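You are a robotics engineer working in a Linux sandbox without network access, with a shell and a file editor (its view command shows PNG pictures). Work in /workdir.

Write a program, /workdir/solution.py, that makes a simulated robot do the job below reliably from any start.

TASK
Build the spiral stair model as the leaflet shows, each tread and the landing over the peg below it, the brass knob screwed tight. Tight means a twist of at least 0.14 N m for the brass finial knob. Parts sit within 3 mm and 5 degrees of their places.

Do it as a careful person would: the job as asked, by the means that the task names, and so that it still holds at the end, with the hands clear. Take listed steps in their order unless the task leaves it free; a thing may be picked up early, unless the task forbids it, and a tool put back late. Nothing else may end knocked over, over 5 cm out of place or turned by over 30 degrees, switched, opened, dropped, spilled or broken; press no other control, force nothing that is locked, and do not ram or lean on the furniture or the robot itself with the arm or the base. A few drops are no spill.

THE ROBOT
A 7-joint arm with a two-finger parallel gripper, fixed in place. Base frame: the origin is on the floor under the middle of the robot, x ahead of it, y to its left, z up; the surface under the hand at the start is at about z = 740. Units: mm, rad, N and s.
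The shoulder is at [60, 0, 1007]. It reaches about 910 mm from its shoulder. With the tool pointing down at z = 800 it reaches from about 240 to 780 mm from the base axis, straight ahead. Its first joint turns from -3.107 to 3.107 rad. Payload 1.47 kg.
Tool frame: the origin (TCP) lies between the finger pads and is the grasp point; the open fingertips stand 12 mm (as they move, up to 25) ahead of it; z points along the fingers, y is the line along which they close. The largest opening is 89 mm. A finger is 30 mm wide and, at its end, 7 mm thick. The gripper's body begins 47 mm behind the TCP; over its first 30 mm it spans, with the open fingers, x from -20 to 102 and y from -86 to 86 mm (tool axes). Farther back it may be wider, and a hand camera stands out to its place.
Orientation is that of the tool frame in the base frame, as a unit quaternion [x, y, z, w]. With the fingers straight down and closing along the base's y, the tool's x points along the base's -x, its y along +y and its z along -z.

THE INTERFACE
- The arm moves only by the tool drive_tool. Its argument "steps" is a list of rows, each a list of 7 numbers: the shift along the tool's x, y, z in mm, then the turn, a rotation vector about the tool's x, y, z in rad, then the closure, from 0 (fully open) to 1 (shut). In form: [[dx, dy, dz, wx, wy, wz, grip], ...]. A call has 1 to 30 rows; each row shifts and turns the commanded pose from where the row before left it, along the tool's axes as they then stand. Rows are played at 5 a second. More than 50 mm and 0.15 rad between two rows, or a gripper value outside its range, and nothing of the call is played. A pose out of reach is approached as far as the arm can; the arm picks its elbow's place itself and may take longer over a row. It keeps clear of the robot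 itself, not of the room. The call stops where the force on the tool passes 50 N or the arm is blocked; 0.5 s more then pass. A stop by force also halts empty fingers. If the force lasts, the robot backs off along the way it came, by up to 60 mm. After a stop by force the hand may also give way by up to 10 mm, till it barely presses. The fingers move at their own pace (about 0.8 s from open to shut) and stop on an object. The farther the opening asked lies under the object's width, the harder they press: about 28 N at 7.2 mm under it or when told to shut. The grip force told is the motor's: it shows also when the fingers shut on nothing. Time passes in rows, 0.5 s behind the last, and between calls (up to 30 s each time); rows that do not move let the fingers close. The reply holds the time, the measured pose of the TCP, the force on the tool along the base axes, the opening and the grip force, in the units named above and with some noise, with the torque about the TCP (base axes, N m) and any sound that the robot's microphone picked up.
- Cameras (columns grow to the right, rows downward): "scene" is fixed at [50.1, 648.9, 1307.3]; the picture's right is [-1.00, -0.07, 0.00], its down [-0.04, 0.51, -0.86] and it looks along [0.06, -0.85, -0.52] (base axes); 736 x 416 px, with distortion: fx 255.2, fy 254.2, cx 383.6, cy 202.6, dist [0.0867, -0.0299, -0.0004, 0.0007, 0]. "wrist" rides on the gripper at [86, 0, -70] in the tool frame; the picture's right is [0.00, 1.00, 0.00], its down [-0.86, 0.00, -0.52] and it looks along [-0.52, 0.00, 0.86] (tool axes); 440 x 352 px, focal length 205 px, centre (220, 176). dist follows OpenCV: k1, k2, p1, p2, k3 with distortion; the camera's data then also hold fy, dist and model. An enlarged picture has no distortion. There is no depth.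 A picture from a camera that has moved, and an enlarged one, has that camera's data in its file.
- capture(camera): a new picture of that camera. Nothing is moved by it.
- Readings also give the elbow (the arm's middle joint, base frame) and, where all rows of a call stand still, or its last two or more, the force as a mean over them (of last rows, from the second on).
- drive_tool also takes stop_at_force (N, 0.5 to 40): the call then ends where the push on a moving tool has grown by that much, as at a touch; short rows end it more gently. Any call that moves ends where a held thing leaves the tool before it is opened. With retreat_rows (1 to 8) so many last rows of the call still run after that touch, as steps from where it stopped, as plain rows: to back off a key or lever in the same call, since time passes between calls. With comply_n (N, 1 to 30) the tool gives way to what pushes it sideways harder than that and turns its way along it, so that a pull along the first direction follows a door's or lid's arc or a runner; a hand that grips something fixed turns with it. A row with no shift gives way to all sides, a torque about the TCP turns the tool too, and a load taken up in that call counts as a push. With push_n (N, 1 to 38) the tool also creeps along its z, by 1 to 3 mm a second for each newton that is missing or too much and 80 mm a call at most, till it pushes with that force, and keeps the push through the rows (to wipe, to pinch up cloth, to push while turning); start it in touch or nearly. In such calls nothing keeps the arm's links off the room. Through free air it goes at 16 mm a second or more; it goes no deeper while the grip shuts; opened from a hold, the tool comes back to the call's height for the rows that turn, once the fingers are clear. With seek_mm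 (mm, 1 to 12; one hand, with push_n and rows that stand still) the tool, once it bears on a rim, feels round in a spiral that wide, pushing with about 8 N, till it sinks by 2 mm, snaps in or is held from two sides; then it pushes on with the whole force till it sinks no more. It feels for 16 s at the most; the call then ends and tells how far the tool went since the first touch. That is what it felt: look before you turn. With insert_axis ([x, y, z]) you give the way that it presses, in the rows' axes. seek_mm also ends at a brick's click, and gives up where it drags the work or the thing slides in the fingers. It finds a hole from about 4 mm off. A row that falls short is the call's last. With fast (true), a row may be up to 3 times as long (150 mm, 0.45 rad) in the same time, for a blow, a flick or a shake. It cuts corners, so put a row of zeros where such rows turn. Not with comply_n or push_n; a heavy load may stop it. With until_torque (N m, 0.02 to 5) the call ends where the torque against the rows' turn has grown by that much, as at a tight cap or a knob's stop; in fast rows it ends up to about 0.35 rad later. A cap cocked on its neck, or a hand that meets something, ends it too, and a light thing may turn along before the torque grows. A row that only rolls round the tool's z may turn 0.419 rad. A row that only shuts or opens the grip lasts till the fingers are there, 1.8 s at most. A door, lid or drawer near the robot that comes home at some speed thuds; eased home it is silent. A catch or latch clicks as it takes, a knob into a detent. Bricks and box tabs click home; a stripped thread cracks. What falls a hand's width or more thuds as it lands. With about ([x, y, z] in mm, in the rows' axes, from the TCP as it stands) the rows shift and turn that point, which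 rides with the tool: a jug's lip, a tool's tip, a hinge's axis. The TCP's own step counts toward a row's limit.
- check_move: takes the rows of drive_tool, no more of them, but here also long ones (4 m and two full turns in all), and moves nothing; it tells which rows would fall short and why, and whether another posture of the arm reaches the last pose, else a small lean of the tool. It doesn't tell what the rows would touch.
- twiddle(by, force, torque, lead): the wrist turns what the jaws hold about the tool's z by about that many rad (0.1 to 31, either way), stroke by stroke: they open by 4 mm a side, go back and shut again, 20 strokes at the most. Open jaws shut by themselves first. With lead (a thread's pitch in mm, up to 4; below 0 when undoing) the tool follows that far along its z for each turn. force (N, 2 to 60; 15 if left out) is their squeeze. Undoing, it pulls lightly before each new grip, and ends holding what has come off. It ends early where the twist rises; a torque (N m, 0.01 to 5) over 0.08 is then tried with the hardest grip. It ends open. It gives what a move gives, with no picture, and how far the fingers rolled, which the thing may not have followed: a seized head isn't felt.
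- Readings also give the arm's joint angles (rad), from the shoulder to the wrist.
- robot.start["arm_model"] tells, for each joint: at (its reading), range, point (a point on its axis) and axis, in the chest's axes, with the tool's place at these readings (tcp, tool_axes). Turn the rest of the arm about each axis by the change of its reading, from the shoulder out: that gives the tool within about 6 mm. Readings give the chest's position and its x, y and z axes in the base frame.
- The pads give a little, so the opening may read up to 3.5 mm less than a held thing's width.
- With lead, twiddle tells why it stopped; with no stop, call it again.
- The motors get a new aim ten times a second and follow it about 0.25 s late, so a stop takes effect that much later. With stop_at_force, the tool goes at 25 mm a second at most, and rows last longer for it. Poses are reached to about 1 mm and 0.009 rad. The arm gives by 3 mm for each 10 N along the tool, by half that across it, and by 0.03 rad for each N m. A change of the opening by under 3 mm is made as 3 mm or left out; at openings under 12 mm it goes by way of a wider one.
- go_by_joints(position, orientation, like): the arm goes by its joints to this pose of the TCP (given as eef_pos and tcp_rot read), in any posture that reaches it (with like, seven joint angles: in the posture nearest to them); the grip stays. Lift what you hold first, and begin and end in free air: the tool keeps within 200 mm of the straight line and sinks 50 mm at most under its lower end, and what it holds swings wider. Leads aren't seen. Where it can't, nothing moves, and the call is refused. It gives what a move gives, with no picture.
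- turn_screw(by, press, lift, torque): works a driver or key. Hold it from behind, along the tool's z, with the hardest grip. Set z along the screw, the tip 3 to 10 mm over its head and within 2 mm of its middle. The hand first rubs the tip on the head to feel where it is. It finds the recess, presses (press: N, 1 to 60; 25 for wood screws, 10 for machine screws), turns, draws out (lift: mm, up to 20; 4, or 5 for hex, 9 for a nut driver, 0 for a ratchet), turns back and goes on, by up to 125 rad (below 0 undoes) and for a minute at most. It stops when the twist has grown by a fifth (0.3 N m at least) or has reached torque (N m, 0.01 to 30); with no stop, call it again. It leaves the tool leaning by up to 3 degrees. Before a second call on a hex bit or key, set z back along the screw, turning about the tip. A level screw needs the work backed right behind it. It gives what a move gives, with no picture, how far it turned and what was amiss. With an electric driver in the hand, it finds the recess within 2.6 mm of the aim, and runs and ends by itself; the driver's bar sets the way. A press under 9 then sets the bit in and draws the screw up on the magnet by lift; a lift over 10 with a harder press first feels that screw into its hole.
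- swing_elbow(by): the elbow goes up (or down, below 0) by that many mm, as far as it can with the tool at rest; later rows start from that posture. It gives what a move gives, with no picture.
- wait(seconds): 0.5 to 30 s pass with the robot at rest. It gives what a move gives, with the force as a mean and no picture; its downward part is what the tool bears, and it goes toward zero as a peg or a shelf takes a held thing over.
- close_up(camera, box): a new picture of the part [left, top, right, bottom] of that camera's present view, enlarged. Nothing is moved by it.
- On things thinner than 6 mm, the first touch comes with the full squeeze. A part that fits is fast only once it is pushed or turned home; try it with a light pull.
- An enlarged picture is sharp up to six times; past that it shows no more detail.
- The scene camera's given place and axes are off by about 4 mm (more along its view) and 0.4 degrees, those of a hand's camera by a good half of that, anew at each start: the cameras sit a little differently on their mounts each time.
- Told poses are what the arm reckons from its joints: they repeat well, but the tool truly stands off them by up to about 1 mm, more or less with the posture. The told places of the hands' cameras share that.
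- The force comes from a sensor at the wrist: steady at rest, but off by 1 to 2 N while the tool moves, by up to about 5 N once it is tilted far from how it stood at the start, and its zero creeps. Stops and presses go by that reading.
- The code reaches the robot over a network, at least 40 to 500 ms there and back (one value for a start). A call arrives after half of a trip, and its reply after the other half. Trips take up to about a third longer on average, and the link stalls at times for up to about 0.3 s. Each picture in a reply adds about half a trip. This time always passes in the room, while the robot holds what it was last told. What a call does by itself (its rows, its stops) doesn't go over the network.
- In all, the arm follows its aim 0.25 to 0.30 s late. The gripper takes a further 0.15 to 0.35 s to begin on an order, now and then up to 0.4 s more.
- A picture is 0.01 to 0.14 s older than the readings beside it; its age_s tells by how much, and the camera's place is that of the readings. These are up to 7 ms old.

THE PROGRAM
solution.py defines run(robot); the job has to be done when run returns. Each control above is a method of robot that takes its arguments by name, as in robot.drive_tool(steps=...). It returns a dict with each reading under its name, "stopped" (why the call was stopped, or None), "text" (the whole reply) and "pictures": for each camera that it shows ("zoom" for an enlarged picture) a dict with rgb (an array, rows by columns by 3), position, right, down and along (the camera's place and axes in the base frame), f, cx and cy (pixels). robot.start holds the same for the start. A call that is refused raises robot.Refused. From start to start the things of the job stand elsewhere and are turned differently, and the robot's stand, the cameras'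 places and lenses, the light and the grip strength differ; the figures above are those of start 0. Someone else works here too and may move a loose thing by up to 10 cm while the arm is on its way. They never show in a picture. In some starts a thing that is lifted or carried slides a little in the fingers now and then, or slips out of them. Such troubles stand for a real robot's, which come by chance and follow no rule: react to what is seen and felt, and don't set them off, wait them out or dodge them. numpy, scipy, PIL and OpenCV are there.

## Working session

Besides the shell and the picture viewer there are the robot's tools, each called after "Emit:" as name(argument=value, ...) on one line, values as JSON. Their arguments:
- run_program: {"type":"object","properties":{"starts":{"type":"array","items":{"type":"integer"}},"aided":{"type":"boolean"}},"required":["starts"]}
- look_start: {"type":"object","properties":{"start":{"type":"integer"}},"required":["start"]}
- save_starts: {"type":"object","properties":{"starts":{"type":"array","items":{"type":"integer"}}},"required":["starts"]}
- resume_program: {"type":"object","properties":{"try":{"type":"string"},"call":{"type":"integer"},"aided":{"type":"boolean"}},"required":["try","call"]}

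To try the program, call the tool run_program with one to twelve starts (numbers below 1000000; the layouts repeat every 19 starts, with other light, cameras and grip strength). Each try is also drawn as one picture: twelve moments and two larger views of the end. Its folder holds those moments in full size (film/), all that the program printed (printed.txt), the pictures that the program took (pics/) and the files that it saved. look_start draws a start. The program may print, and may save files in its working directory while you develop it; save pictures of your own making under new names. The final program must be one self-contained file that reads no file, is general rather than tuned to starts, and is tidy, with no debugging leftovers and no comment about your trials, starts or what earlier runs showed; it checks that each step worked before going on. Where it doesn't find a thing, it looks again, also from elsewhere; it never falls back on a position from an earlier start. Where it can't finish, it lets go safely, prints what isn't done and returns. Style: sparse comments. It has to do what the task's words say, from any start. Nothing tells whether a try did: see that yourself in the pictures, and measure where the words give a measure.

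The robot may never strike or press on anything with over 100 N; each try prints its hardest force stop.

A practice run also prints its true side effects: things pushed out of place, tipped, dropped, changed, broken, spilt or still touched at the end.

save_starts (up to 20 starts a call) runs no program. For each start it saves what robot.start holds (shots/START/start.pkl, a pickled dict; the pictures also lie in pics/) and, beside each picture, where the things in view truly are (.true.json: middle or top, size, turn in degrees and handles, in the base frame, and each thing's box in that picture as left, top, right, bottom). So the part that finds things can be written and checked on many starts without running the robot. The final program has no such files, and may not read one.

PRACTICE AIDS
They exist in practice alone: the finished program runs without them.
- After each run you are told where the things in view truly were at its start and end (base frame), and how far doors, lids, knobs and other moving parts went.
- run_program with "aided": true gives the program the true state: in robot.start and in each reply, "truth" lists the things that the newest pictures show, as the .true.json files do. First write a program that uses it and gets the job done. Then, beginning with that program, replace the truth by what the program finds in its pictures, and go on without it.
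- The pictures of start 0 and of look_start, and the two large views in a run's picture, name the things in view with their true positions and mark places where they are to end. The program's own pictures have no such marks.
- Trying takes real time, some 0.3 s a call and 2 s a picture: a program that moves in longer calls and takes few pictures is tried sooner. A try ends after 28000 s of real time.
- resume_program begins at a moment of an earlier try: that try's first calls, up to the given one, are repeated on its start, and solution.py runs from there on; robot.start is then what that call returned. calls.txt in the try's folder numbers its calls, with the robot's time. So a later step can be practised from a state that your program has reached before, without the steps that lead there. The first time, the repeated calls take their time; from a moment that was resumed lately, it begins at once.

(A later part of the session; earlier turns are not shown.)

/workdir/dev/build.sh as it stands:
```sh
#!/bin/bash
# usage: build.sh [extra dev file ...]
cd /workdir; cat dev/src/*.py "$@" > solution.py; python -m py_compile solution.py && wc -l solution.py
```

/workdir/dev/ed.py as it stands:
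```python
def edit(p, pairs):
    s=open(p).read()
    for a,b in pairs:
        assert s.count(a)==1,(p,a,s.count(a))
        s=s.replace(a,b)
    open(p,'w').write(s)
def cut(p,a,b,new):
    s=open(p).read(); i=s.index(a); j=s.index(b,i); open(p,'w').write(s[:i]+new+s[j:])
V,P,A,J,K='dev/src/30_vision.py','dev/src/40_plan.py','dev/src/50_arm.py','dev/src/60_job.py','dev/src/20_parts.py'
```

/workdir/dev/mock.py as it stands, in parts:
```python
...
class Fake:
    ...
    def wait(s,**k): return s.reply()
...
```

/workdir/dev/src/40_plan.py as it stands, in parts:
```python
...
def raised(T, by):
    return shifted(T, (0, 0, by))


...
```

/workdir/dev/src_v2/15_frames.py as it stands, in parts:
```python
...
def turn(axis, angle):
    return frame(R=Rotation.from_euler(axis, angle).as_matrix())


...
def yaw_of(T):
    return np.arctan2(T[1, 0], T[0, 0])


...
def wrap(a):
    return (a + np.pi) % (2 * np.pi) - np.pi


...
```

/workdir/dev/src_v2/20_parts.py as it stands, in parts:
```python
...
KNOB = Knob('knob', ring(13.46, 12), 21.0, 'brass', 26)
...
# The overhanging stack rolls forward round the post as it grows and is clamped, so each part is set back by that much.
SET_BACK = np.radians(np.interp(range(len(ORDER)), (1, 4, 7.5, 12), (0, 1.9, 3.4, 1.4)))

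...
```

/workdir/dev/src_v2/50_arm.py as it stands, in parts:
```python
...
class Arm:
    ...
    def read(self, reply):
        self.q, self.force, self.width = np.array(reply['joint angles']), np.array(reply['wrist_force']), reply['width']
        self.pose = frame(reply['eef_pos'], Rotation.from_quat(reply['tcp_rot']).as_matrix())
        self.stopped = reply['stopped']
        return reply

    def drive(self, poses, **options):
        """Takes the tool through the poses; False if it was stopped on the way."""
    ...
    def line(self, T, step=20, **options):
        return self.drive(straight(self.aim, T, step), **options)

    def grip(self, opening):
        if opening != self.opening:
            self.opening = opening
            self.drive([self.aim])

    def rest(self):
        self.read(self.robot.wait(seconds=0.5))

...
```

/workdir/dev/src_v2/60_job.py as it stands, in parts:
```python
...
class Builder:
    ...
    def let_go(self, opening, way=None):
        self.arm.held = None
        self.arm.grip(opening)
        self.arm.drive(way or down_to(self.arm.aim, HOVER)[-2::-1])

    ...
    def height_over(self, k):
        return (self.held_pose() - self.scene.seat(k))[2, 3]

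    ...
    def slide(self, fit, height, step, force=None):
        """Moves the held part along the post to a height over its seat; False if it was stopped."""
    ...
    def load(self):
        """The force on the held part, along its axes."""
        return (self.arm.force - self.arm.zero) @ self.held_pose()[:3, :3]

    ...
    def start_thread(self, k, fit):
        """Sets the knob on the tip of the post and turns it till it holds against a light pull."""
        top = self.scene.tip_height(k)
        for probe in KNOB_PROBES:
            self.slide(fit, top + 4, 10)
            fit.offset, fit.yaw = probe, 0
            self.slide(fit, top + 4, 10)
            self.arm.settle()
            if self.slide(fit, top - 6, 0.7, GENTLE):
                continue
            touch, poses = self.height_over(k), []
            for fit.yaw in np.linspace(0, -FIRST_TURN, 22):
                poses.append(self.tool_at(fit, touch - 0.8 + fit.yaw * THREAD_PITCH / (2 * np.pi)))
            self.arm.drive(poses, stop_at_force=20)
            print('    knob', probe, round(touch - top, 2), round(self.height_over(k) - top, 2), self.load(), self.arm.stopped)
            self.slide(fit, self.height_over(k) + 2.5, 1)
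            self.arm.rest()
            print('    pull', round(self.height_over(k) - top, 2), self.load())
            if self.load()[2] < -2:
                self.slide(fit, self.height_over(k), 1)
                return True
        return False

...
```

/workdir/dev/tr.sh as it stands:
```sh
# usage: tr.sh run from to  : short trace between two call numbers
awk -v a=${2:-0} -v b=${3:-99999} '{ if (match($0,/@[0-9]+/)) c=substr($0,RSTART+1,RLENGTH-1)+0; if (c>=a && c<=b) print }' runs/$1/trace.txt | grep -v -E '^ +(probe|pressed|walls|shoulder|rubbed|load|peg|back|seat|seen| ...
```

```bash
cd /workdir && awk '{ if (match($0,/@[0-9]+/)) c=substr($0,RSTART+1,RLENGTH-1)+0; if (c<=530) print }' runs/039_start2/trace.txt | cut -c1-170 | head -120
```

```text
resumed at 365 628.3 623.8
step @366 built 6 loose 9
> drag tread[827. 277.]/-75/t160 False @366 628s
< drag False
> pick tread[581. 485.]/-59 (T[68.9  0.  29.2],44,) @366 628s
> fit_on 6 @372 640s
    probe [ 0.53 -0.47  0.  ] True -4.69 at [ 0.2  -0.52  0.  ] F [-0.1 -0.1  0.1]
    walls [ 1.3  -0.28]
    walls [ 0.32 -1.28]
    shoulder False -8.32 [-0.5  -0.55  0.  ] [-0.  -0.1  0.5]
      rubbed -9.71 [-0.2  -0.11 -0.3 ]
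    shoulder True -15.11 [-0.34  0.16  0.  ] [-0.39 -0.32 -0.1 ]
    load 58 [-0.39 -0.22  0.  ]
    load 10 [ 0.01 -0.2  -0.2 ]
    peg 0.5 0.7 1.38 False [-0.3  -0.11  0.2 ]
    back [ 2.32 -0.28  0.5 ]
    seat -2.35 False [ 2.45 -0.98  0.9 ]
    seen [-3.76  2.04 -7.91] [11.03  4.33 -0.73] 0.55
  ! fit_on: Trouble('the tread is not seen on its seat')
Setback: the tread is not seen on its seat.
step @406 built 6 loose 8
> review 6 @406 694s
  on post n4 None
step @418 built 6 loose 8
> drag tread[827. 277.]/-75/t160 False @419 715s
< drag False
> pick tread[380.  87.]/-16 (T[68.9  0.  29.2],44,) @419 715s
> fit_on 6 @426 736s
  hold change [ 1.87 -0.26  1.31] rot [-0.24  0.14  0.18] w=28.1
  # go_by_joints @428: the held thing left the tool; the commanded pose is now the measured one F=[0.1, 1.3, 1.3] w=0.0 z=857.2 
  ! fit_on: Trouble('the tread slipped out of the fingers')
Setback: the tread slipped out of the fingers.
step @429 built 6 loose 8
> drag tread[827. 277.]/-75/t160 False @430 738s
< drag False
> pick tread[441. 101.]/32 (T[33.  -0.  27.3],44,) @430 738s
> park  @436 754s
< park tread[410.  -4.]/33
step @443 built 6 loose 9
> drag tread[827. 277.]/-75/t160 False @443 765s
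< drag False
> pick tread[ 520. -184.]/47 (T[68.9  0.  29.2],44,) @443 765s
> fit_on 6 @449 781s
    probe [ 0.52 -0.47  0.  ] True -5.06 at [ 0.46 -0.66  0.  ] F [ 0.  -0.1  0.2]
    walls [ 1.05 -0.19]
    walls [ 0.35 -1.27]
    shoulder False -8.63 [-0.72  0.3   0.  ] [ 0.51 -0.17  0.7 ]
      rubbed -9.63 [ 0.53 -0.57  0.1 ]
    shoulder True -14.83 [-0.25  0.56 -0.  ] [ 0.21 -0.19  0.2 ]
    load 58 [ 0.31 -0.19  0.1 ]
    load 10 [ 0.01 -2.7   0.81]
    load 9 [ 2.07 -1.5   1.21]
    load 10 [ 0.34 -0.88  0.4 ]
    peg 0.5 0.7 6.27 True [0.7  0.04 1.8 ]
    peg 0.5 1.3 6.43 True [0.8  0.04 1.7 ]
    peg 1.9 1.0 6.39 True [ 0.59 -0.08  1.7 ]
    peg -0.9 1.0 6.63 True [0.49 0.04 1.3 ]
    peg 0.5 -0.0 6.28 True [ 0.71 -0.16  1.3 ]
    peg 3.3 1.0 6.15 True [ 0.5  -0.29  1.4 ]
    peg -2.3 1.0 6.26 True [ 0.5  -0.05  1.3 ]
    peg 1.9 0.1 6.38 True [ 0.6  -0.28  1.4 ]
    peg -0.9 0.1 6.25 True [ 0.3  -0.17  1.3 ]
    peg 4.7 0.7 6.01 True [ 0.59 -0.22  1.9 ]
    peg -3.7 0.7 6.15 True [ 0.44 -0.35  1.5 ]
  ! fit_on: Trouble('the tread did not go down onto its seat')
Setback: the tread did not go down onto its seat.
step @523 built 6 loose 8
> withdraw 6  @523 882s
> park  @525 893s
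< park tread[434. 212.]/174
```

View /workdir/runs/039_start2/film.png

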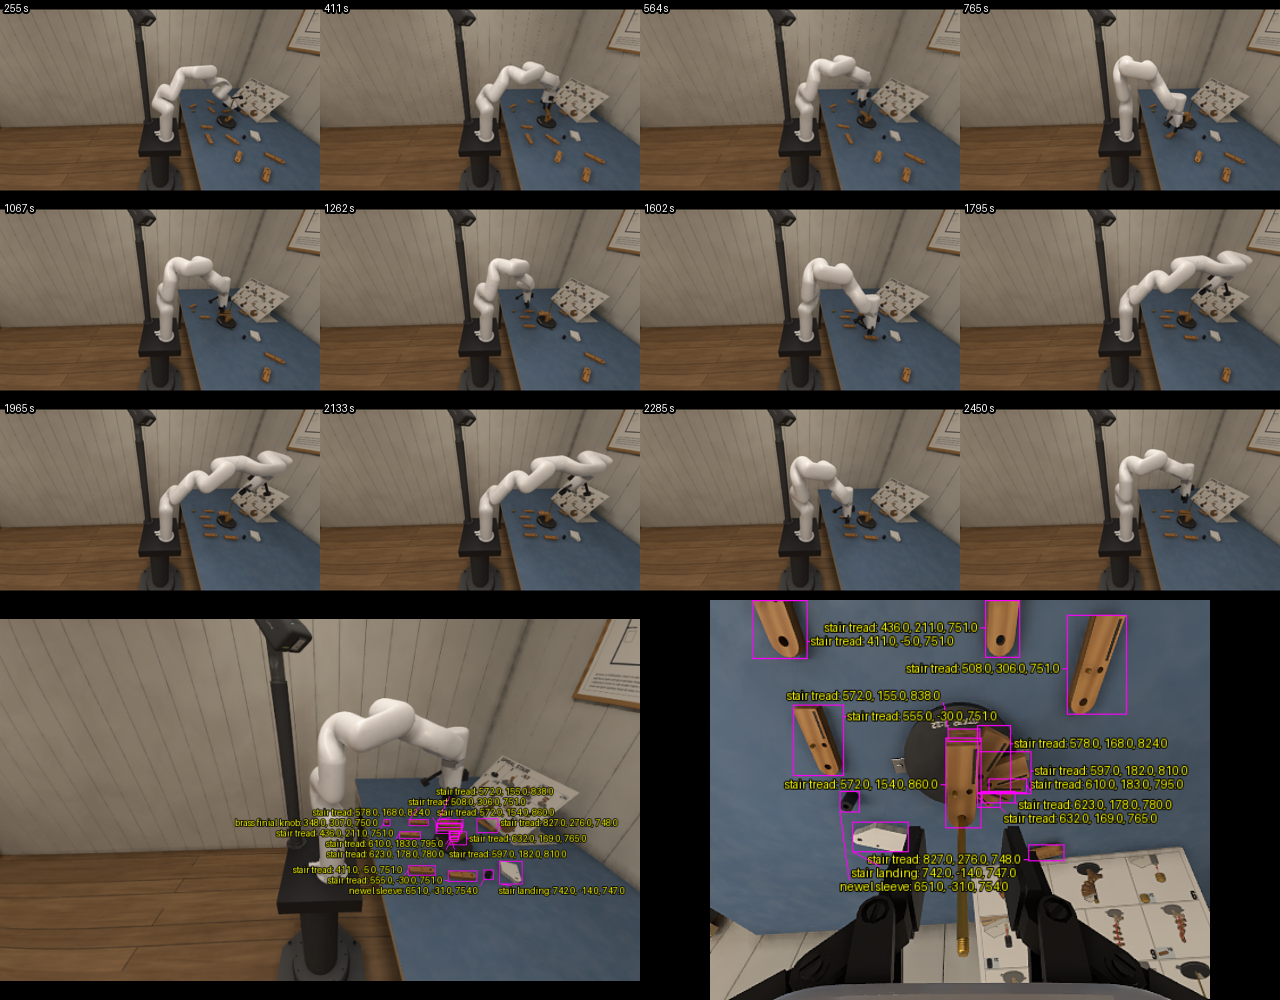

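```bash
cd /workdir && grep -E "seen|hold change|fit_on" runs/038_start2/trace.txt; cat runs/038_start2/printed.txt | tail -3; python - <<'E'
import pickle
for r in ('038_start2','039_start2'):
    d=pickle.load(open(f'/workdir/runs/{r}/out.pkl','rb'))
    for b,t in (d['truth'][0],d['truth'][-1]):
        print(r,b,sorted((x['centre'][2],x['yaw']) for x in t if 'tread' in x['name'] and x['centre'][2]>755))
E
diff <(cut -d' ' -f1-4 runs/038_start2/calls.txt | head -361) <(cut -d' ' -f1-4 runs/039_start2/calls.txt | head -361) | head -20
```

```text
> fit_on 1 @169 299s
    seen [ 0.35 -0.29  0.37] [-0.17  0.35 -0.61] 0.95
> fit_on 2 @210 374s
    seen [1.03 0.19 1.13] [-1.74  2.38 -0.19] 0.94
> fit_on 3 @251 445s
    seen [1.15 0.2  0.86] [-0.71  2.4  -0.18] 0.94
> fit_on 4 @292 512s
  hold change [ 0.54  0.26 -3.44] rot [ 0.24 -2.48 -0.22] w=28.1
    seen [1.04 0.01 1.24] [0.29 2.66 0.57] 0.95
> fit_on 5 @335 581s
    seen [ 0.86 -0.55  1.  ] [0.38 2.95 0.43] 0.95
> fit_on 6 @372 646s
    seen [ 0.78 -0.6   1.33] [0.98 2.93 0.28] 0.95
built 7 
7 yaw -1.1 -2.1 -1.1 -1.1 -2.1 -2.1 -3.1 maxpos 2.3
038_start2 1 [(765.0, 35.0)]
038_start2 7 [(765.0, 35.0), (780.0, 58.0), (794.0, 83.0), (809.0, 107.0), (824.0, 130.0), (839.0, 154.0), (854.0, 177.0)]
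039_start2 6 [(765.0, 35.0), (780.0, 59.0), (795.0, 83.0), (809.0, 106.0), (982.0, 154.0)]
039_start2 6 [(765.0, 35.0), (780.0, 59.0), (795.0, 82.0), (810.0, 104.0), (824.0, 146.0), (838.0, 172.0), (860.0, 173.0)]
293,361c293,361
< 293 517.7 s go_by_joints
< 294 517.9 s close_up
< 295 518.3 s close_up
< 296 519.6 s go_by_joints
< 297 519.8 s close_up
< 298 521.2 s drive_tool
< 299 522.4 s wait
< 300 525.8 s drive_tool
< 301 526.8 s drive_tool
< 302 527.8 s drive_tool
< 303 528.8 s drive_tool
< 304 529.8 s drive_tool
< 305 530.8 s drive_tool
< 306 531.8 s drive_tool
< 307 532.8 s drive_tool
< 308 533.8 s drive_tool
< 309 534.9 s drive_tool
< 310 535.9 s drive_tool
< 311 539.5 s drive_tool
```

```bash
cd /workdir && for r in runs/0[23]*; do l=$(tail -1 $r/printed.txt 2>/dev/null | grep -E '^1[3-5] yaw'); [ -n "$l" ] && echo "$(basename $r) $l"; done; cat dev/drift.py
```

```text
027_start19 15 yaw -0.7 0.3 1.3 1.3 2.3 2.3 3.3 4.3 4.3 3.3 2.3 2.3 2.3 maxpos 2.7
027_start21 15 yaw -0.9 -0.9 0.1 1.1 1.1 2.1 2.1 3.1 3.1 3.1 2.1 2.1 1.1 maxpos 2.6
027_start22 15 yaw 0.0 0.0 0.0 1.0 3.0 3.0 4.0 4.0 5.0 3.0 3.0 2.0 1.0 maxpos 3.3
027_start24 15 yaw -0.1 -0.1 -0.1 1.9 1.9 2.9 3.9 3.9 3.9 2.9 2.9 2.9 1.9 maxpos 3.1
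027_start28 15 yaw -1.2 -1.2 0.8 1.8 1.8 2.8 2.8 2.8 2.8 2.8 2.8 1.8 1.8 maxpos 3.1
027_start36 15 yaw -1.0 -0.0 1.0 2.0 3.0 4.0 3.0 4.0 3.0 2.0 2.0 1.0 1.0 maxpos 3.0
029_start20 15 yaw -0.9 0.1 -0.9 0.1 0.1 1.1 1.1 1.1 1.1 1.1 1.1 1.1 0.1 maxpos 1.7
029_start23 15 yaw -0.2 -1.2 -0.2 -1.2 -0.2 -0.2 -0.2 0.8 0.8 0.8 1.8 0.8 -0.2 maxpos 2.1
029_start25 15 yaw -1.0 -2.0 -2.0 -0.0 -0.0 -0.0 1.0 1.0 1.0 1.0 1.0 1.0 -1.0 maxpos 1.8
029_start26 14 yaw -1.0 -0.0 -0.0 -0.0 1.0 1.0 1.0 1.0 1.0 1.0 2.0 -0.0 0.0 maxpos 1.8
029_start27 15 yaw -1.2 -1.2 -1.2 -0.2 -0.2 -0.2 -0.2 0.8 -0.2 0.8 -0.2 -0.2 -1.2 maxpos 1.6
029_start29 15 yaw -1.0 -1.0 -1.0 -0.0 -1.0 -1.0 -0.0 -1.0 -0.0 -0.0 -0.0 1.0 -0.0 maxpos 1.5
030_start30 15 yaw -1.1 -0.1 -0.1 -0.1 0.9 -0.1 -0.1 0.9 0.9 0.9 -0.1 -0.1 -0.1 maxpos 1.6
030_start31 14 yaw -0.2 -0.2 -0.2 -0.2 -0.2 -2.2 -4.2 -2.2 -1.2 -1.2 -0.2 -0.2 -1.2 maxpos 2.6
030_start33 15 yaw -1.2 -1.2 -1.2 -1.2 -0.2 -0.2 -0.2 0.8 0.8 0.8 0.8 -0.2 -0.2 maxpos 2.0
030_start34 15 yaw -1.3 -1.3 -1.3 -1.3 -1.3 -0.3 -0.3 0.7 1.7 0.7 0.7 0.7 -0.3 maxpos 2.5
030_start37 14 yaw -0.9 -0.9 -0.9 -0.9 0.1 0.1 0.1 0.1 1.1 1.1 0.1 0.1 0.0 maxpos 1.3
032_start0 13 yaw -0.9 -0.9 -0.9 -0.9 -0.9 -0.9 -0.9 -0.9 -0.9 -0.9 0.1 0.1 -0.9 maxpos 1.9
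034_start4 14 yaw -0.7 0.3 1.3 1.3 0.3 0.3 0.3 0.3 1.3 1.3 0.3 0.3 0.0 maxpos 1.7
035_start0 15 yaw -1.0 -1.0 -1.0 -1.0 -1.0 0.0 0.0 1.0 1.0 1.0 1.0 0.0 -1.0 maxpos 1.4
035_start3 15 yaw -1.3 -1.3 -1.3 -0.3 -0.3 -1.3 -0.3 -0.3 -0.3 -0.3 -0.3 -0.3 -0.3 maxpos 2.2
035_start5 15 yaw -1.1 -1.1 -1.1 -1.1 -0.1 0.9 0.9 1.9 1.9 1.9 1.9 0.9 0.9 maxpos 2.1
exec(open('/workdir/dev/lib.py').read())
import sys
A=[]
for r in sys.argv[1:]:
    d=pickle.load(open(f'{r}/out.pkl','rb')); S=Scene(np.zeros(3)); S.base=d['base']
    M=np.full((16,13),np.nan)
    for built,t in d['truth']:
        for k,kind in enumerate(ORDER[:min(built,13)]):
            c=apply(S.seat(k),kind.middle+[0,0,3.5*(kind is TREAD)])
            near=[x for x in t if kind.name in x['name'] and abs(x['centre'][2]-c[2])<7 and np.linalg.norm(x['centre'][:2]-c[:2])<15]
            if near: M[built,k]=np.degrees(wrap(np.radians(near[0]['yaw'])-yaw_of(S.seat(k))-SET_BACK[k]))
    A.append(M)
    print(r, np.degrees(yaw_of(S.base)).round(2), S.base[:3,3])
import warnings; warnings.simplefilter('ignore')
np.set_printoptions(precision=1, nanstr='')
print(np.nanmean(A,0)[1:]); print(np.nanstd(A,0)[-1])
```

```bash
cd /workdir && python dev/drift.py runs/030_start31 && bash dev/tr.sh 030_start31 | grep -v -E "^> (pick|fit_on)" | head -40; grep -E "fit_on|seen|peg|back|seat" runs/030_start31/trace.txt | sed -n 20,60p
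```

```text
runs/030_start31 36.15 [605.03  99.94 754.4 ]
[[-1.2                                                            ]
 [-0.2 -1.2                                                       ]
 [-0.2 -0.2 -0.2                                                  ]
 [-1.2 -0.2 -1.2 -1.2                                             ]
 [-1.2 -0.2 -1.2 -1.2 -2.2                                        ]
 [-1.2 -1.2 -2.2 -2.2 -3.2 -3.2                                   ]
 [-1.2 -1.2 -2.2 -2.2 -3.2 -2.2 -2.2                              ]
 [-1.2 -1.2 -2.2 -2.2 -3.2 -2.2 -3.2 -4.2                         ]
 [-1.2 -1.2 -2.2 -2.2 -3.2 -3.2 -4.2 -3.2 -4.2                    ]
 [-1.2 -1.2 -1.2 -2.2 -3.2 -2.2 -3.2 -2.2 -2.2 -3.2               ]
 [-1.2 -1.2 -1.2 -2.2 -3.2 -2.2 -3.2 -2.2 -1.2 -3.2 -3.2          ]
 [-1.2 -1.2 -1.2 -2.2 -3.2 -2.2 -3.2 -2.2 -1.2 -2.2 -2.2 -2.2     ]
 [-1.2 -1.2 -1.2 -2.2 -3.2 -2.2 -3.2 -2.2 -1.2 -2.2 -1.2 -1.2 -1.2]
 [-0.2 -0.2 -0.2 -0.2 -0.2 -2.2 -4.2 -2.2 -1.2 -1.2 -0.2 -0.2 -1.2]
 [                                                                ]]
[                                                   ]
> search 0 @0
  > survey 0 @0
    > calibrate  @8
> park  @35
> park  @48
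  # go_by_joints @49: the held thing left the tool;  F=[0.6, -2.1, 0.3] w=0.0 z=832.8 
> search 1 @50
> park  @57
> search 1 @64
> park  @70
> search 1 @77
> park  @83
> search 1 @90
Setback: the way down to the tread is not free.
> search 2 @95
  hold change [ 2.08 -0.36  1.78] rot [0.04 0.46 0.21] w=28.0
Setback: the tread has moved in the fingers.
> withdraw 0  @114
> park  @115
> review 0 @123
> search 3 @126
  hold change [ 1.35 -0.49  1.15] rot [0.32 0.33 0.34] w=28.0
  hold change [ 0.55 -0.82  1.29] rot [-0.14  0.18  0.57] w=28.0
  hold change [ 1.14 -0.82  2.47] rot [0.13 0.28 0.64] w=28.0
  hold change [ 1.67 -0.23  1.53] rot [-0.02  0.32  0.13] w=28.0
  hold change [1.47 0.   1.66] rot [-0.    0.31 -0.11] w=28.0
  hold change [ 0.56 -0.9   1.48] rot [0.03 0.26 0.7 ] w=28.0
  hold change [ 1.05 -0.29  1.2 ] rot [-0.21  0.44  0.09] w=28.0
  hold change [ 1.24 -0.32  1.89] rot [ 0.14 -0.11  0.23] w=28.0
  hold change [-7.49 -0.54  1.45] rot [0.2  0.11 0.33] w=28.0
  hold change [ 1.53 -0.61  1.77] rot [-0.12  0.34  0.43] w=28.0
  hold change [ 2.78 -0.38  2.25] rot [0.02 0.19 0.28] w=28.0
  hold change [ 3.08 -0.61  1.98] rot [0.1  0.3  0.47] w=28.0
  hold change [-0.41  0.02 -3.02] rot [-0.1  -1.82 -0.1 ] w=28.0
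  hold change [-0.15 -0.42  1.47] rot [0.31 0.17 0.4 ] w=54.1
  hold change [ 1.21 -0.    1.35] rot [0.05 0.35 0.  ] w=19.5
  hold change [ 1.12 -0.15  4.56] rot [0.49 8.58 6.57] w=26.9
Setback: the knob did not go onto the post.
> withdraw 14  @823
> park  @824
    seen [ 1.3  -1.08  1.87] [-1.8   2.53  0.71] 0.95
> fit_on 3 @254 405s
    peg 1.8 0.7 1.61 False [ 0.06 -0.13  0.1 ]
    back [ 0.15  0.17 -0.1 ]
    seat 1.38 True [-0.09 -0.29  0.8 ]
    seen [ 1.23 -0.94  2.01] [-0.47  2.16  0.06] 0.94
> fit_on 4 @293 465s
    peg 0.7 0.5 2.6 False [-2.8  -0.5   0.71]
    back [-0.86  0.06  1.3 ]
    seat 1.08 True [-0.2  -0.09  1.5 ]
    seen [ 0.78 -1.13  2.2 ] [0.29 2.07 0.23] 0.95
> fit_on 5 @332 524s
    peg 0.4 0.5 1.96 False [-0.01 -0.    1.1 ]
    back [-0.72 -0.13  2.  ]
    seat 1.3 True [-0.23  0.22  2.  ]
    seen [ 0.44 -0.89  1.66] [ 0.39  1.88 -0.43] 0.95
> fit_on 6 @369 584s
    peg -0.3 0.4 2.03 False [-0.38 -0.32 -0.3 ]
    back [ 0.21 -0.29  0.  ]
    seat 1.47 True [-0.09 -0.3   1.2 ]
    seen [-0.16 -0.26  2.11] [0.32 2.62 0.7 ] 0.95
> fit_on 7 @408 645s
    peg 0.8 0.6 2.46 False [-3.36 -0.06  0.7 ]
    back [-2.58  0.52  0.89]
    seat 1.42 True [-0.9  -0.09  1.59]
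    seen [0.25 0.05 1.83] [ 0.99  2.2  -0.44] 0.95
> fit_on 8 @445 714s
    peg -1.0 0.5 3.57 False [-2.42  1.52  1.2 ]
    peg -1.0 1.1 3.34 False [-2.28  1.24  1.5 ]
    peg 0.4 0.8 3.73 False [-2.75  1.09  1.3 ]
    peg -2.4 0.8 2.92 False [-2.95  1.23  1.5 ]
    back [-2.93  1.48  1.  ]
    seat 1.62 True [0.13 0.42 1.5 ]
    seen [ 0.29 -0.25  1.86] [ 1.29  2.46 -0.83] 0.95
> fit_on 9 @500 798s
    peg -2.0 0.5 2.28 False [-0.13  0.05  0.3 ]
    back [ 0.03 -0.1   0.3 ]
    seat 1.85 True [ 0.02 -0.09  1.2 ]
    seen [-0.21  0.57  1.79] [ 1.34  3.28 -0.51] 0.95
> fit_on 10 @539 858s
    peg -1.7 0.7 2.01 False [-0.29  0.31  0.9 ]
```

```bash
cd /workdir && for r in runs/029* runs/03[0-5]*; do echo "$(basename $r): $(grep -E '^ +(knob|pull)' $r/trace.txt | sed -e 's/ \+/ /g' | cut -c1-60 | head -6 | tr '\n' '|')"; done; grep -h twiddle runs/03[0-5]*/trace.txt | cut -c1-170 | head -20
```

```text
029_start20:  knob [0. 0. 0.] -1.57 -2.26 [-0.23 0.48 3.2 ] None| pull -2.26 [-0.58 0.11 -4.9 ]|
029_start23:  knob [0. 0. 0.] -1.89 -2.49 [-0.33 2.32 3.2 ] None| pull -2.39 [ 1.63 6.1 -2.58]|
029_start25:  knob [0. 0. 0.] -1.95 -2.44 [ 0.38 -0.62 0.5 ] None| pull -2.34 [ 0.29 -0.42 -7.4 ]|
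029_start26:  knob [0. 0. 0.] -1.88 -2.38 [0.05 0.49 3.4 ] None| pull -2.38 [-0.24 0.37 -7.8 ]|
029_start27:  knob [0. 0. 0.] -1.56 -2.16 [ 3.7 2.58 -0.51] None| pull -2.06 [ 4.56 3.81 -4.72]|
029_start29:  knob [0. 0. 0.] -2.01 -2.6 [0.39 0.72 3.2 ] None| pull -2.6 [ 0.04 0.66 -7.2 ]|
030_start30:  knob [0. 0. 0.] -1.7 -2.2 [ 0.36 -0.19 3.6 ] None| pull -2.2 [ 3.61 3.47 -4.1 ]|
030_start31:  knob [0. 0. 0.] 4.15 3.82 [-0.16 0.14 3.2 ] None| pull 6.42 [-0. 0.14 -0.2 ]| knob [1.5 0. 0. ] 4.05 3.95 [-0. 0.3 2.6] None| pull 6.75 [-0.29 0.13 -0.7 ]| knob [0.75 1.3 0. ] 3.93 3.93 [-0.39 0.76 1.6 ] None| pull 6.82 [-0.07 0.07 -0.8 ]|
030_start32: 
030_start33:  knob [0. 0. 0.] -2.07 -2.67 [0.53 3.85 2.19] None| pull -2.67 [ 1.17 5.15 -1.6 ]| knob [1.5 0. 0. ] -1.47 -2.07 [2.88 0.62 2.5 ] None| pull -1.97 [ 3.7 2.59 -2.39]|
030_start34:  knob [0. 0. 0.] -2.19 -2.99 [-1.11 2.51 1.59] None| pull -2.99 [-0.86 3.49 -1.32]| knob [1.5 0. 0. ] -1.89 -2.19 [-2.29 -2.49 9.21] None| pull -2.19 [-1.4 -1.96 5.3 ]| knob [0.75 1.3 0. ] 1.71 1.01 [0.14 1.34 6. ] None| pull 1.01 [0.66 2.5 2.11]|
030_start35: 
030_start37:  knob [0. 0. 0.] -2.09 -2.59 [-0.99 -3.57 2.21] None| pull -2.59 [ 0.06 -2.76 -2.59]|
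031_start0: 
031_start1: 
031_start2: 
031_start3: 
031_start4: 
031_start5: 
032_start0: 
032_start1: 
033_start0: 
034_start0: 
034_start2: 
034_start3: 
034_start4:  knob [0. 0. 0.] -2.08 -2.57 [-1.41 0.22 3.21] None| pull -2.57 [-1.7 1.55 -1.49]| knob [1.5 0. 0. ] -1.57 -1.58 [-0.61 -5.67 10.11] None| pull -1.58 [-1.17 -4.37 5.2 ]| knob [0.75 1.3 0. ] -0.47 -0.78 [-0.71 -4.02 8.03] None| pull -0.77 [-0.2 -1.7 2.6]|
035_start0:  knob [0. 0. 0.] -1.69 -2.49 [-0.06 -0.23 3.4 ] None| pull -2.49 [-0.21 0.09 -4.7 ]|
035_start2: 
035_start3:  knob [0. 0. 0.] -0.64 -1.14 [-1.65 2.19 0.39] None| pull -1.15 [-1.4 3.34 -3.5 ]|
035_start5:  knob [0. 0. 0.] -1.92 -2.42 [0.59 1.37 1.5 ] None| pull -2.42 [ 0.18 0.22 -7.7 ]|
    # twiddle @649:  F=[0.5, -0.3, 0.5] w=40.4 z=1009.2 17.802
    # twiddle @650:  F=[0.6, -0.3, 0.5] w=40.4 z=1006.3 15.708
    # twiddle @651: the twist at the wrist rose to the torque asked for F=[0.3, -0.4, 0.2] w=40.4 z=1006.2 1.484
    # twiddle @699:  F=[-0.2, -0.4, 0.1] w=40.1 z=1009.5 17.453
    # twiddle @700:  F=[0.0, -0.2, 0.1] w=39.1 z=1006.7 15.708
    # twiddle @701: the twist at the wrist rose to the torque asked for F=[0.0, 0.0, 0.0] w=40.1 z=1006.5 2.094
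    # twiddle @653:  F=[-0.1, -0.8, 0.1] w=39.3 z=1013.2 17.453
    # twiddle @654:  F=[-0.2, -1.0, 0.5] w=39.3 z=1009.2 15.708
    # twiddle @655: the twist at the wrist rose to the torque asked for F=[-0.1, -1.2, 0.1] w=39.3 z=1009.3 1.484
    # twiddle @630:  F=[0.9, 0.1, 0.3] w=40.6 z=1010.2 17.279
    # twiddle @631:  F=[1.1, 0.6, 0.4] w=40.3 z=1007.3 15.708
    # twiddle @632: the twist at the wrist rose to the torque asked for F=[1.0, 0.2, 0.5] w=40.3 z=1006.9 2.426
    # twiddle @976:  F=[-0.6, 0.1, 0.3] w=39.3 z=1010.7 17.104
    # twiddle @977:  F=[-0.5, 0.5, 0.1] w=39.3 z=1008.2 15.882
    # twiddle @978: the twist at the wrist rose to the torque asked for F=[-0.3, 0.1, 0.2] w=39.3 z=1007.9 1.955
    # twiddle @837:  F=[-0.2, 0.2, 0.2] w=39.4 z=1008.1 17.628
    # twiddle @838:  F=[0.0, -0.1, 0.5] w=39.4 z=1005.8 15.708
    # twiddle @839: the twist at the wrist rose to the torque asked for F=[0.0, 0.1, 0.4] w=39.4 z=1005.4 1.466
    # twiddle @827:  F=[0.3, -0.1, 0.8] w=40.3 z=1009.7 17.628
    # twiddle @828:  F=[0.2, 0.1, 0.8] w=40.3 z=1006.6 15.533
```

```bash
cd /workdir && python - <<'E'
import sys; sys.path.insert(0,'dev')
from ed import *
edit(K,[("(0, 1.9, 3.4, 1.4)","(0, 1.4, 2.6, 1.1)")])
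edit(J,[("""            self.slide(fit, self.height_over(k) + 2.5, 1)
            self.arm.rest()
            print('    pull', round(self.height_over(k) - top, 2), self.load())
            if self.load()[2] < -2:
""","""            height = self.height_over(k)
            self.slide(fit, height + 2.5, 1)
            self.arm.rest()
            print('    pull', round(self.height_over(k) - top, 2), self.load())
            if self.height_over(k) < height + 1:
""")])
E
cat > dev/torq.py <<'E'


# dev only: measures the twist at which the tightened knob turns on
_tg = Builder.tighten
def _tighten(self, k):
    _tg(self, k)
    arm = self.arm; arm.line(raised(arm.aim, -55)); arm.grip(0); arm.rest()
    t0 = np.array(self.robot.wait(seconds=0.5)['ft_torque'])[2]; y0 = yaw_of(arm.pose); out = []
    for _ in range(14):
        arm.drive([arm.aim @ turn('z', 0.02)]); r = arm.read(self.robot.wait(seconds=0.5))
        out.append(f"{np.degrees(wrap(y0 - yaw_of(arm.pose))):.1f}:{r['ft_torque'][2] - t0:.3f}")
        if abs(r['ft_torque'][2] - t0) > 0.3: break
    _notes.append('w%.1f ' % arm.width + ' '.join(out))
    self.let_go(KNOB.width + 14)
Builder.tighten = _tighten
E
bash dev/build.sh dev/log.py dev/torq.py
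```

```text
2069 solution.py
```

Emit:
run_program(starts=[44,45,46,47,48,49], aided=true)

```text
start 44: the program ran to its end; ended at 1267 s after 678 calls; force stops 0; side effects: none; picture: runs/040_start44/film.png
truly, at the start (base frame, mm): stair tread middle [462.0, 56.0, 751.0], turned 105.0 degrees; stair tread middle [541.0, -231.0, 751.0], turned -166.0 degrees; stair tread middle [413.0, 257.0, 751.0], turned 179.0 degrees; stair tread middle [667.0, -259.0, 751.0], turned 165.0 degrees; stair tread middle [561.0, 333.0, 751.0], turned 121.0 degrees; stair tread middle [772.0, -374.0, 751.0], turned 160.0 degrees; stair tread middle [703.0, 53.0, 751.0], turned 165.0 degrees; stair tread middle [446.0, -77.0, 751.0], turned 49.0 degrees; stair tread middle [747.0, -108.0, 751.0], turned 125.0 degrees; stair tread middle [617.0, -353.0, 751.0], turned -102.0 degrees; stair tread middle [524.0, 212.0, 751.0], turned 114.0 degrees; stair tread middle [419.0, -381.0, 751.0], turned 119.0 degrees; stair landing middle [850.0, -185.0, 747.0], turned -110.0 degrees; newel sleeve middle [749.0, 304.0, 754.0], turned 143.0 degrees; brass finial knob middle [682.0, 397.0, 750.0], turned 81.0 degrees
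truly, at the end (base frame, mm): stair tread middle [595.0, -19.0, 810.0], turned 108.0 degrees; stair tread middle [583.0, -26.0, 824.0], turned 133.0 degrees; stair tread middle [584.0, -75.0, 884.0], turned -130.0 degrees; stair tread middle [575.0, -38.0, 839.0], turned 158.0 degrees; stair tread middle [623.0, -78.0, 929.0], turned -57.0 degrees; stair tread middle [596.0, -82.0, 899.0], turned -106.0 degrees; stair tread middle [632.0, -30.0, 765.0], turned 35.0 degrees; stair tread middle [609.0, -17.0, 795.0], turned 82.0 degrees; stair tread middle [622.0, -21.0, 780.0], turned 59.0 degrees; stair tread middle [575.0, -65.0, 869.0], turned -154.0 degrees; stair tread middle [572.0, -51.0, 854.0], turned -178.0 degrees; stair tread middle [610.0, -83.0, 914.0], turned -81.0 degrees; stair landing middle [640.0, -58.0, 941.0], turned -35.0 degrees; newel sleeve middle [605.0, -50.0, 963.0], turned -140.0 degrees; brass finial knob middle [605.0, -50.0, 988.0], turned 178.0 degrees
built 15 w26.8 0.6:0.220 1.8:0.220 2.8:0.260 3.8:0.280 5.0:0.270 6.1:0.290 7.3:0.280 8.4:0.260 9.6:0.270 10.7:0.210 11.9:0.260 13.1:0.240 14.2:0.240 15.4:0.230
15 yaw -0.8 -0.8 -1.8 0.2 1.2 2.2 2.2 2.2 2.2 2.2 3.2 3.2 1.2 maxpos 2.0

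start 45: the program ran to its end; ended at 1314 s after 739 calls; force stops 0; side effects: none; picture: runs/040_start45/film.png
truly, at the start (base frame, mm): stair tread middle [732.0, 284.0, 751.0], turned -164.0 degrees; stair tread middle [482.0, 34.0, 751.0], turned -168.0 degrees; stair tread middle [504.0, 191.0, 751.0], turned 135.0 degrees; stair tread middle [549.0, -366.0, 751.0], turned 109.0 degrees; stair tread middle [569.0, 335.0, 751.0], turned 0.0 degrees; stair tread middle [573.0, -155.0, 751.0], turned -177.0 degrees; stair tread middle [617.0, 185.0, 751.0], turned -22.0 degrees; stair tread middle [354.0, -240.0, 751.0], turned -162.0 degrees; stair tread middle [402.0, 291.0, 751.0], turned 74.0 degrees; stair tread middle [758.0, -83.0, 751.0], turned 13.0 degrees; stair tread middle [756.0, 121.0, 751.0], turned 67.0 degrees; stair tread middle [413.0, -63.0, 751.0], turned -80.0 degrees; stair landing middle [869.0, -173.0, 747.0], turned 170.0 degrees; newel sleeve middle [664.0, 113.0, 754.0], turned -141.0 degrees; brass finial knob middle [661.0, 400.0, 750.0], turned 56.0 degrees
truly, at the end (base frame, mm): stair tread middle [575.0, -15.0, 869.0], turned -154.0 degrees; stair tread middle [632.0, 19.0, 765.0], turned 35.0 degrees; stair tread middle [595.0, 31.0, 810.0], turned 108.0 degrees; stair tread middle [623.0, -28.0, 929.0], turned -58.0 degrees; stair tread middle [584.0, -26.0, 884.0], turned -130.0 degrees; stair tread middle [622.0, 29.0, 780.0], turned 60.0 degrees; stair tread middle [609.0, 33.0, 795.0], turned 84.0 degrees; stair tread middle [596.0, -32.0, 899.0], turned -105.0 degrees; stair tread middle [610.0, -33.0, 914.0], turned -82.0 degrees; stair tread middle [572.0, -2.0, 854.0], turned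 -178.0 degrees; stair tread middle [574.0, 12.0, 839.0], turned 158.0 degrees; stair tread middle [583.0, 24.0, 824.0], turned 134.0 degrees; stair landing middle [640.0, -8.0, 940.0], turned -34.0 degrees; newel sleeve middle [605.0, 0.0, 963.0], turned -81.0 degrees; brass finial knob middle [605.0, 0.0, 988.0], turned 151.0 degrees
built 15 k3@233 the tread slipped out of the fingers; k3@244 the tread slipped out of the fingers; k7@415 the tread slipped out of the fingers; w26.0 0.8:0.180 1.7:0.260 2.8:0.260 3.8:0.270 4.8:0.260 6.2:0.270 7.2:0.280 8.4:0.280 9.5:0.300 10.9:0.270 12.1:0.250 13.0:0.310
15 yaw -1.0 0.0 0.0 0.0 2.0 2.0 2.0 2.0 2.0 3.0 2.0 2.0 2.0 maxpos 2.3

start 46: the program ran to its end; ended at 1320 s after 746 calls; force stops 0; side effects: none; picture: runs/040_start46/film.png
truly, at the start (base frame, mm): stair tread middle [578.0, 68.0, 751.0], turned 79.0 degrees; stair tread middle [686.0, -456.0, 751.0], turned -98.0 degrees; stair tread middle [542.0, 256.0, 751.0], turned -143.0 degrees; stair tread middle [336.0, -308.0, 751.0], turned 30.0 degrees; stair tread middle [675.0, 194.0, 751.0], turned -73.0 degrees; stair tread middle [584.0, -224.0, 751.0], turned -76.0 degrees; stair tread middle [496.0, 147.0, 751.0], turned -110.0 degrees; stair tread middle [837.0, -112.0, 751.0], turned 57.0 degrees; stair tread middle [702.0, 92.0, 751.0], turned 32.0 degrees; stair tread middle [742.0, -2.0, 751.0], turned 176.0 degrees; stair tread middle [791.0, 306.0, 751.0], turned -53.0 degrees; stair tread middle [477.0, -236.0, 751.0], turned 111.0 degrees; stair landing middle [680.0, -205.0, 747.0], turned -56.0 degrees; newel sleeve middle [787.0, 178.0, 754.0], turned -21.0 degrees; brass finial knob middle [512.0, -144.0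, 750.0], turned -48.0 degrees
truly, at the end (base frame, mm): stair tread middle [632.0, -31.0, 765.0], turned 35.0 degrees; stair tread middle [596.0, -82.0, 899.0], turned -106.0 degrees; stair tread middle [583.0, -76.0, 884.0], turned -130.0 degrees; stair tread middle [623.0, -78.0, 929.0], turned -58.0 degrees; stair tread middle [572.0, -51.0, 854.0], turned -179.0 degrees; stair tread middle [582.0, -27.0, 824.0], turned 134.0 degrees; stair tread middle [575.0, -65.0, 869.0], turned -155.0 degrees; stair tread middle [621.0, -21.0, 780.0], turned 60.0 degrees; stair tread middle [595.0, -19.0, 810.0], turned 109.0 degrees; stair tread middle [608.0, -17.0, 795.0], turned 84.0 degrees; stair tread middle [609.0, -83.0, 914.0], turned -82.0 degrees; stair tread middle [575.0, -38.0, 839.0], turned 157.0 degrees; stair landing middle [640.0, -58.0, 940.0], turned -34.0 degrees; newel sleeve middle [605.0, -50.0, 963.0], turned 47.0 degrees; brass finial knob middle [605.0, -50.0, 988.0], turned 0.0 degrees
built 15 k6@328 the tread cannot go onto the post as it is held; k6@353 the tread cannot go onto the post as it is held; k6@378 the tread cannot go onto the post as it is held; w26.6 0.7:0.200 2.1:0.230 3.1:0.220 4.0:0.240 5.6:0.240 6.4:0.240 7.4:0.340
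15 yaw -1.1 -0.1 -0.1 0.9 1.9 0.9 0.9 0.9 1.9 1.9 1.9 1.9 1.9 maxpos 2.4

start 47: the program ran to its end; ended at 1168 s after 663 calls; force stops 0; side effects: none; picture: runs/040_start47/film.png
truly, at the start (base frame, mm): stair tread middle [454.0, 35.0, 751.0], turned -148.0 degrees; stair tread middle [444.0, 183.0, 751.0], turned 111.0 degrees; stair tread middle [382.0, 336.0, 751.0], turned 61.0 degrees; stair tread middle [374.0, -49.0, 751.0], turned 86.0 degrees; stair tread middle [562.0, 240.0, 751.0], turned 84.0 degrees; stair tread middle [670.0, -93.0, 751.0], turned -178.0 degrees; stair tread middle [536.0, 354.0, 751.0], turned 48.0 degrees; stair tread middle [823.0, -96.0, 751.0], turned 142.0 degrees; stair tread middle [737.0, 283.0, 751.0], turned 154.0 degrees; stair tread middle [780.0, 58.0, 751.0], turned 90.0 degrees; stair tread middle [676.0, 181.0, 751.0], turned 104.0 degrees; stair tread middle [487.0, -157.0, 751.0], turned -84.0 degrees; stair landing middle [686.0, 25.0, 747.0], turned -141.0 degrees; newel sleeve middle [745.0, 139.0, 754.0], turned 90.0 degrees; brass finial knob middle [684.0, 401.0, 750.0], turned 60.0 degrees
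truly, at the end (base frame, mm): stair tread middle [608.0, 133.0, 795.0], turned 85.0 degrees; stair tread middle [594.0, 131.0, 810.0], turned 109.0 degrees; stair tread middle [623.0, 72.0, 929.0], turned -57.0 degrees; stair tread middle [584.0, 74.0, 884.0], turned -129.0 degrees; stair tread middle [622.0, 128.0, 780.0], turned 60.0 degrees; stair tread middle [574.0, 112.0, 839.0], turned 159.0 degrees; stair tread middle [576.0, 84.0, 869.0], turned -153.0 degrees; stair tread middle [610.0, 67.0, 914.0], turned -81.0 degrees; stair tread middle [572.0, 98.0, 854.0], turned -177.0 degrees; stair tread middle [582.0, 124.0, 824.0], turned 134.0 degrees; stair tread middle [632.0, 119.0, 765.0], turned 34.0 degrees; stair tread middle [596.0, 68.0, 899.0], turned -105.0 degrees; stair landing middle [640.0, 93.0, 940.0], turned -34.0 degrees; newel sleeve middle [605.0, 100.0, 963.0], turned 151.0 degrees; brass finial knob middle [605.0, 100.0, 988.0], turned 150.0 degrees
built 15 w26.8 0.8:0.240 1.9:0.300 3.1:0.290 4.1:0.270 5.6:0.250 6.7:0.250 7.8:0.220 9.0:0.210 10.1:0.240 11.3:0.210 12.4:0.190 13.6:0.210 14.7:0.170 16.0:0.170
15 yaw -2.1 -0.1 0.9 0.9 1.9 2.9 2.9 2.9 2.9 2.9 2.9 2.9 1.9 maxpos 3.3

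start 48: the program ran to its end; ended at 1473 s after 792 calls; force stops 0; side effects: none; picture: runs/040_start48/film.png
truly, at the start (base frame, mm): stair tread middle [418.0, 67.0, 751.0], turned 150.0 degrees; stair tread middle [412.0, -200.0, 751.0], turned 10.0 degrees; stair tread middle [504.0, 350.0, 751.0], turned -13.0 degrees; stair tread middle [618.0, -81.0, 751.0], turned 85.0 degrees; stair tread middle [766.0, 346.0, 751.0], turned 89.0 degrees; stair tread middle [429.0, -39.0, 751.0], turned 165.0 degrees; stair tread middle [517.0, 245.0, 751.0], turned -61.0 degrees; stair tread middle [727.0, 201.0, 751.0], turned 80.0 degrees; stair tread middle [630.0, 294.0, 751.0], turned -161.0 degrees; stair tread middle [625.0, -199.0, 751.0], turned -120.0 degrees; stair tread middle [683.0, 475.0, 751.0], turned 130.0 degrees; stair tread middle [745.0, -59.0, 751.0], turned 156.0 degrees; stair landing middle [549.0, -70.0, 747.0], turned 91.0 degrees; newel sleeve middle [697.0, 72.0, 754.0], turned -36.0 degrees; brass finial knob middle [581.0, 545.0, 750.0], turned 103.0 degrees
truly, at the end (base frame, mm): stair tread middle [609.0, 132.0, 795.0], turned 83.0 degrees; stair tread middle [623.0, 72.0, 928.0], turned -57.0 degrees; stair tread middle [584.0, 74.0, 884.0], turned -130.0 degrees; stair tread middle [622.0, 128.0, 780.0], turned 59.0 degrees; stair tread middle [596.0, 68.0, 899.0], turned -106.0 degrees; stair tread middle [575.0, 85.0, 869.0], turned -154.0 degrees; stair tread middle [632.0, 119.0, 765.0], turned 36.0 degrees; stair tread middle [595.0, 131.0, 810.0], turned 108.0 degrees; stair tread middle [583.0, 124.0, 825.0], turned 132.0 degrees; stair tread middle [610.0, 67.0, 914.0], turned -81.0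 degrees; stair tread middle [575.0, 113.0, 839.0], turned 156.0 degrees; stair tread middle [572.0, 99.0, 854.0], turned -179.0 degrees; stair landing middle [640.0, 92.0, 940.0], turned -34.0 degrees; newel sleeve middle [605.0, 100.0, 963.0], turned 50.0 degrees; brass finial knob middle [605.0, 100.0, 988.0], turned -175.0 degrees
built 15 k3@203 the fingers did not close on the tread; k5@299 the tread slipped out of the fingers; k6@388 the landing slipped out of the fingers; w26.9 1.0:0.160 1.9:0.220 3.1:0.180 4.5:0.210 5.5:0.290 6.6:0.280 7.6:0.250 9.2:0.120 10.2:0.220 11.1:0.260 12.2:0.220 13.5:0.210 14.6:0.200 15.8:0.170
15 yaw -0.1 -1.1 -1.1 -0.1 -0.1 -0.1 0.9 1.9 1.9 1.9 2.9 2.9 1.9 maxpos 2.4

start 49: the program ran to its end; ended at 1404 s after 714 calls; force stops 0; side effects: none; picture: runs/040_start49/film.png
truly, at the start (base frame, mm): stair tread middle [471.0, 61.0, 751.0], turned 10.0 degrees; stair tread middle [525.0, -233.0, 751.0], turned 18.0 degrees; stair tread middle [513.0, 220.0, 751.0], turned 111.0 degrees; stair tread middle [352.0, -33.0, 751.0], turned 46.0 degrees; stair tread middle [775.0, 362.0, 751.0], turned -145.0 degrees; stair tread middle [661.0, -328.0, 751.0], turned -1.0 degrees; stair tread middle [726.0, 55.0, 751.0], turned 68.0 degrees; stair tread middle [528.0, -384.0, 751.0], turned -83.0 degrees; stair tread middle [481.0, 121.0, 751.0], turned -168.0 degrees; stair tread middle [481.0, -83.0, 751.0], turned -14.0 degrees; stair tread middle [382.0, 186.0, 751.0], turned 81.0 degrees; stair tread middle [698.0, -128.0, 751.0], turned 97.0 degrees; stair landing middle [797.0, -118.0, 747.0], turned 57.0 degrees; newel sleeve middle [618.0, 368.0, 754.0], turned -89.0 degrees; brass finial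 knob middle [592.0, 250.0, 750.0], turned 76.0 degrees
truly, at the end (base frame, mm): stair tread middle [622.0, 78.0, 780.0], turned 60.0 degrees; stair tread middle [575.0, 35.0, 869.0], turned -155.0 degrees; stair tread middle [595.0, 81.0, 810.0], turned 108.0 degrees; stair tread middle [572.0, 48.0, 854.0], turned -178.0 degrees; stair tread middle [596.0, 18.0, 899.0], turned -105.0 degrees; stair tread middle [623.0, 22.0, 929.0], turned -57.0 degrees; stair tread middle [632.0, 69.0, 765.0], turned 35.0 degrees; stair tread middle [610.0, 17.0, 914.0], turned -81.0 degrees; stair tread middle [584.0, 24.0, 884.0], turned -130.0 degrees; stair tread middle [608.0, 83.0, 795.0], turned 84.0 degrees; stair tread middle [575.0, 62.0, 839.0], turned 158.0 degrees; stair tread middle [583.0, 74.0, 824.0], turned 133.0 degrees; stair landing middle [640.0, 42.0, 940.0], turned -34.0 degrees; newel sleeve middle [605.0, 50.0, 963.0], turned -32.0 degrees; brass finial knob middle [605.0, 50.0, 988.0], turned -179.0 degrees
built 15 k6@320 the tread slipped out of the fingers; k12@556 the landing slipped out of the fingers; w26.8 0.6:0.220 1.8:0.200 2.9:0.210 3.9:0.210 5.0:0.200 6.3:0.190 7.4:0.180 8.9:0.140 9.8:0.170 11.0:0.130 12.3:0.130 13.6:0.130 14.5:0.110 15.7:0.110
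15 yaw -0.8 0.2 0.2 0.2 1.2 2.2 2.2 1.2 2.2 3.2 3.2 3.2 2.2 maxpos 2.8
```

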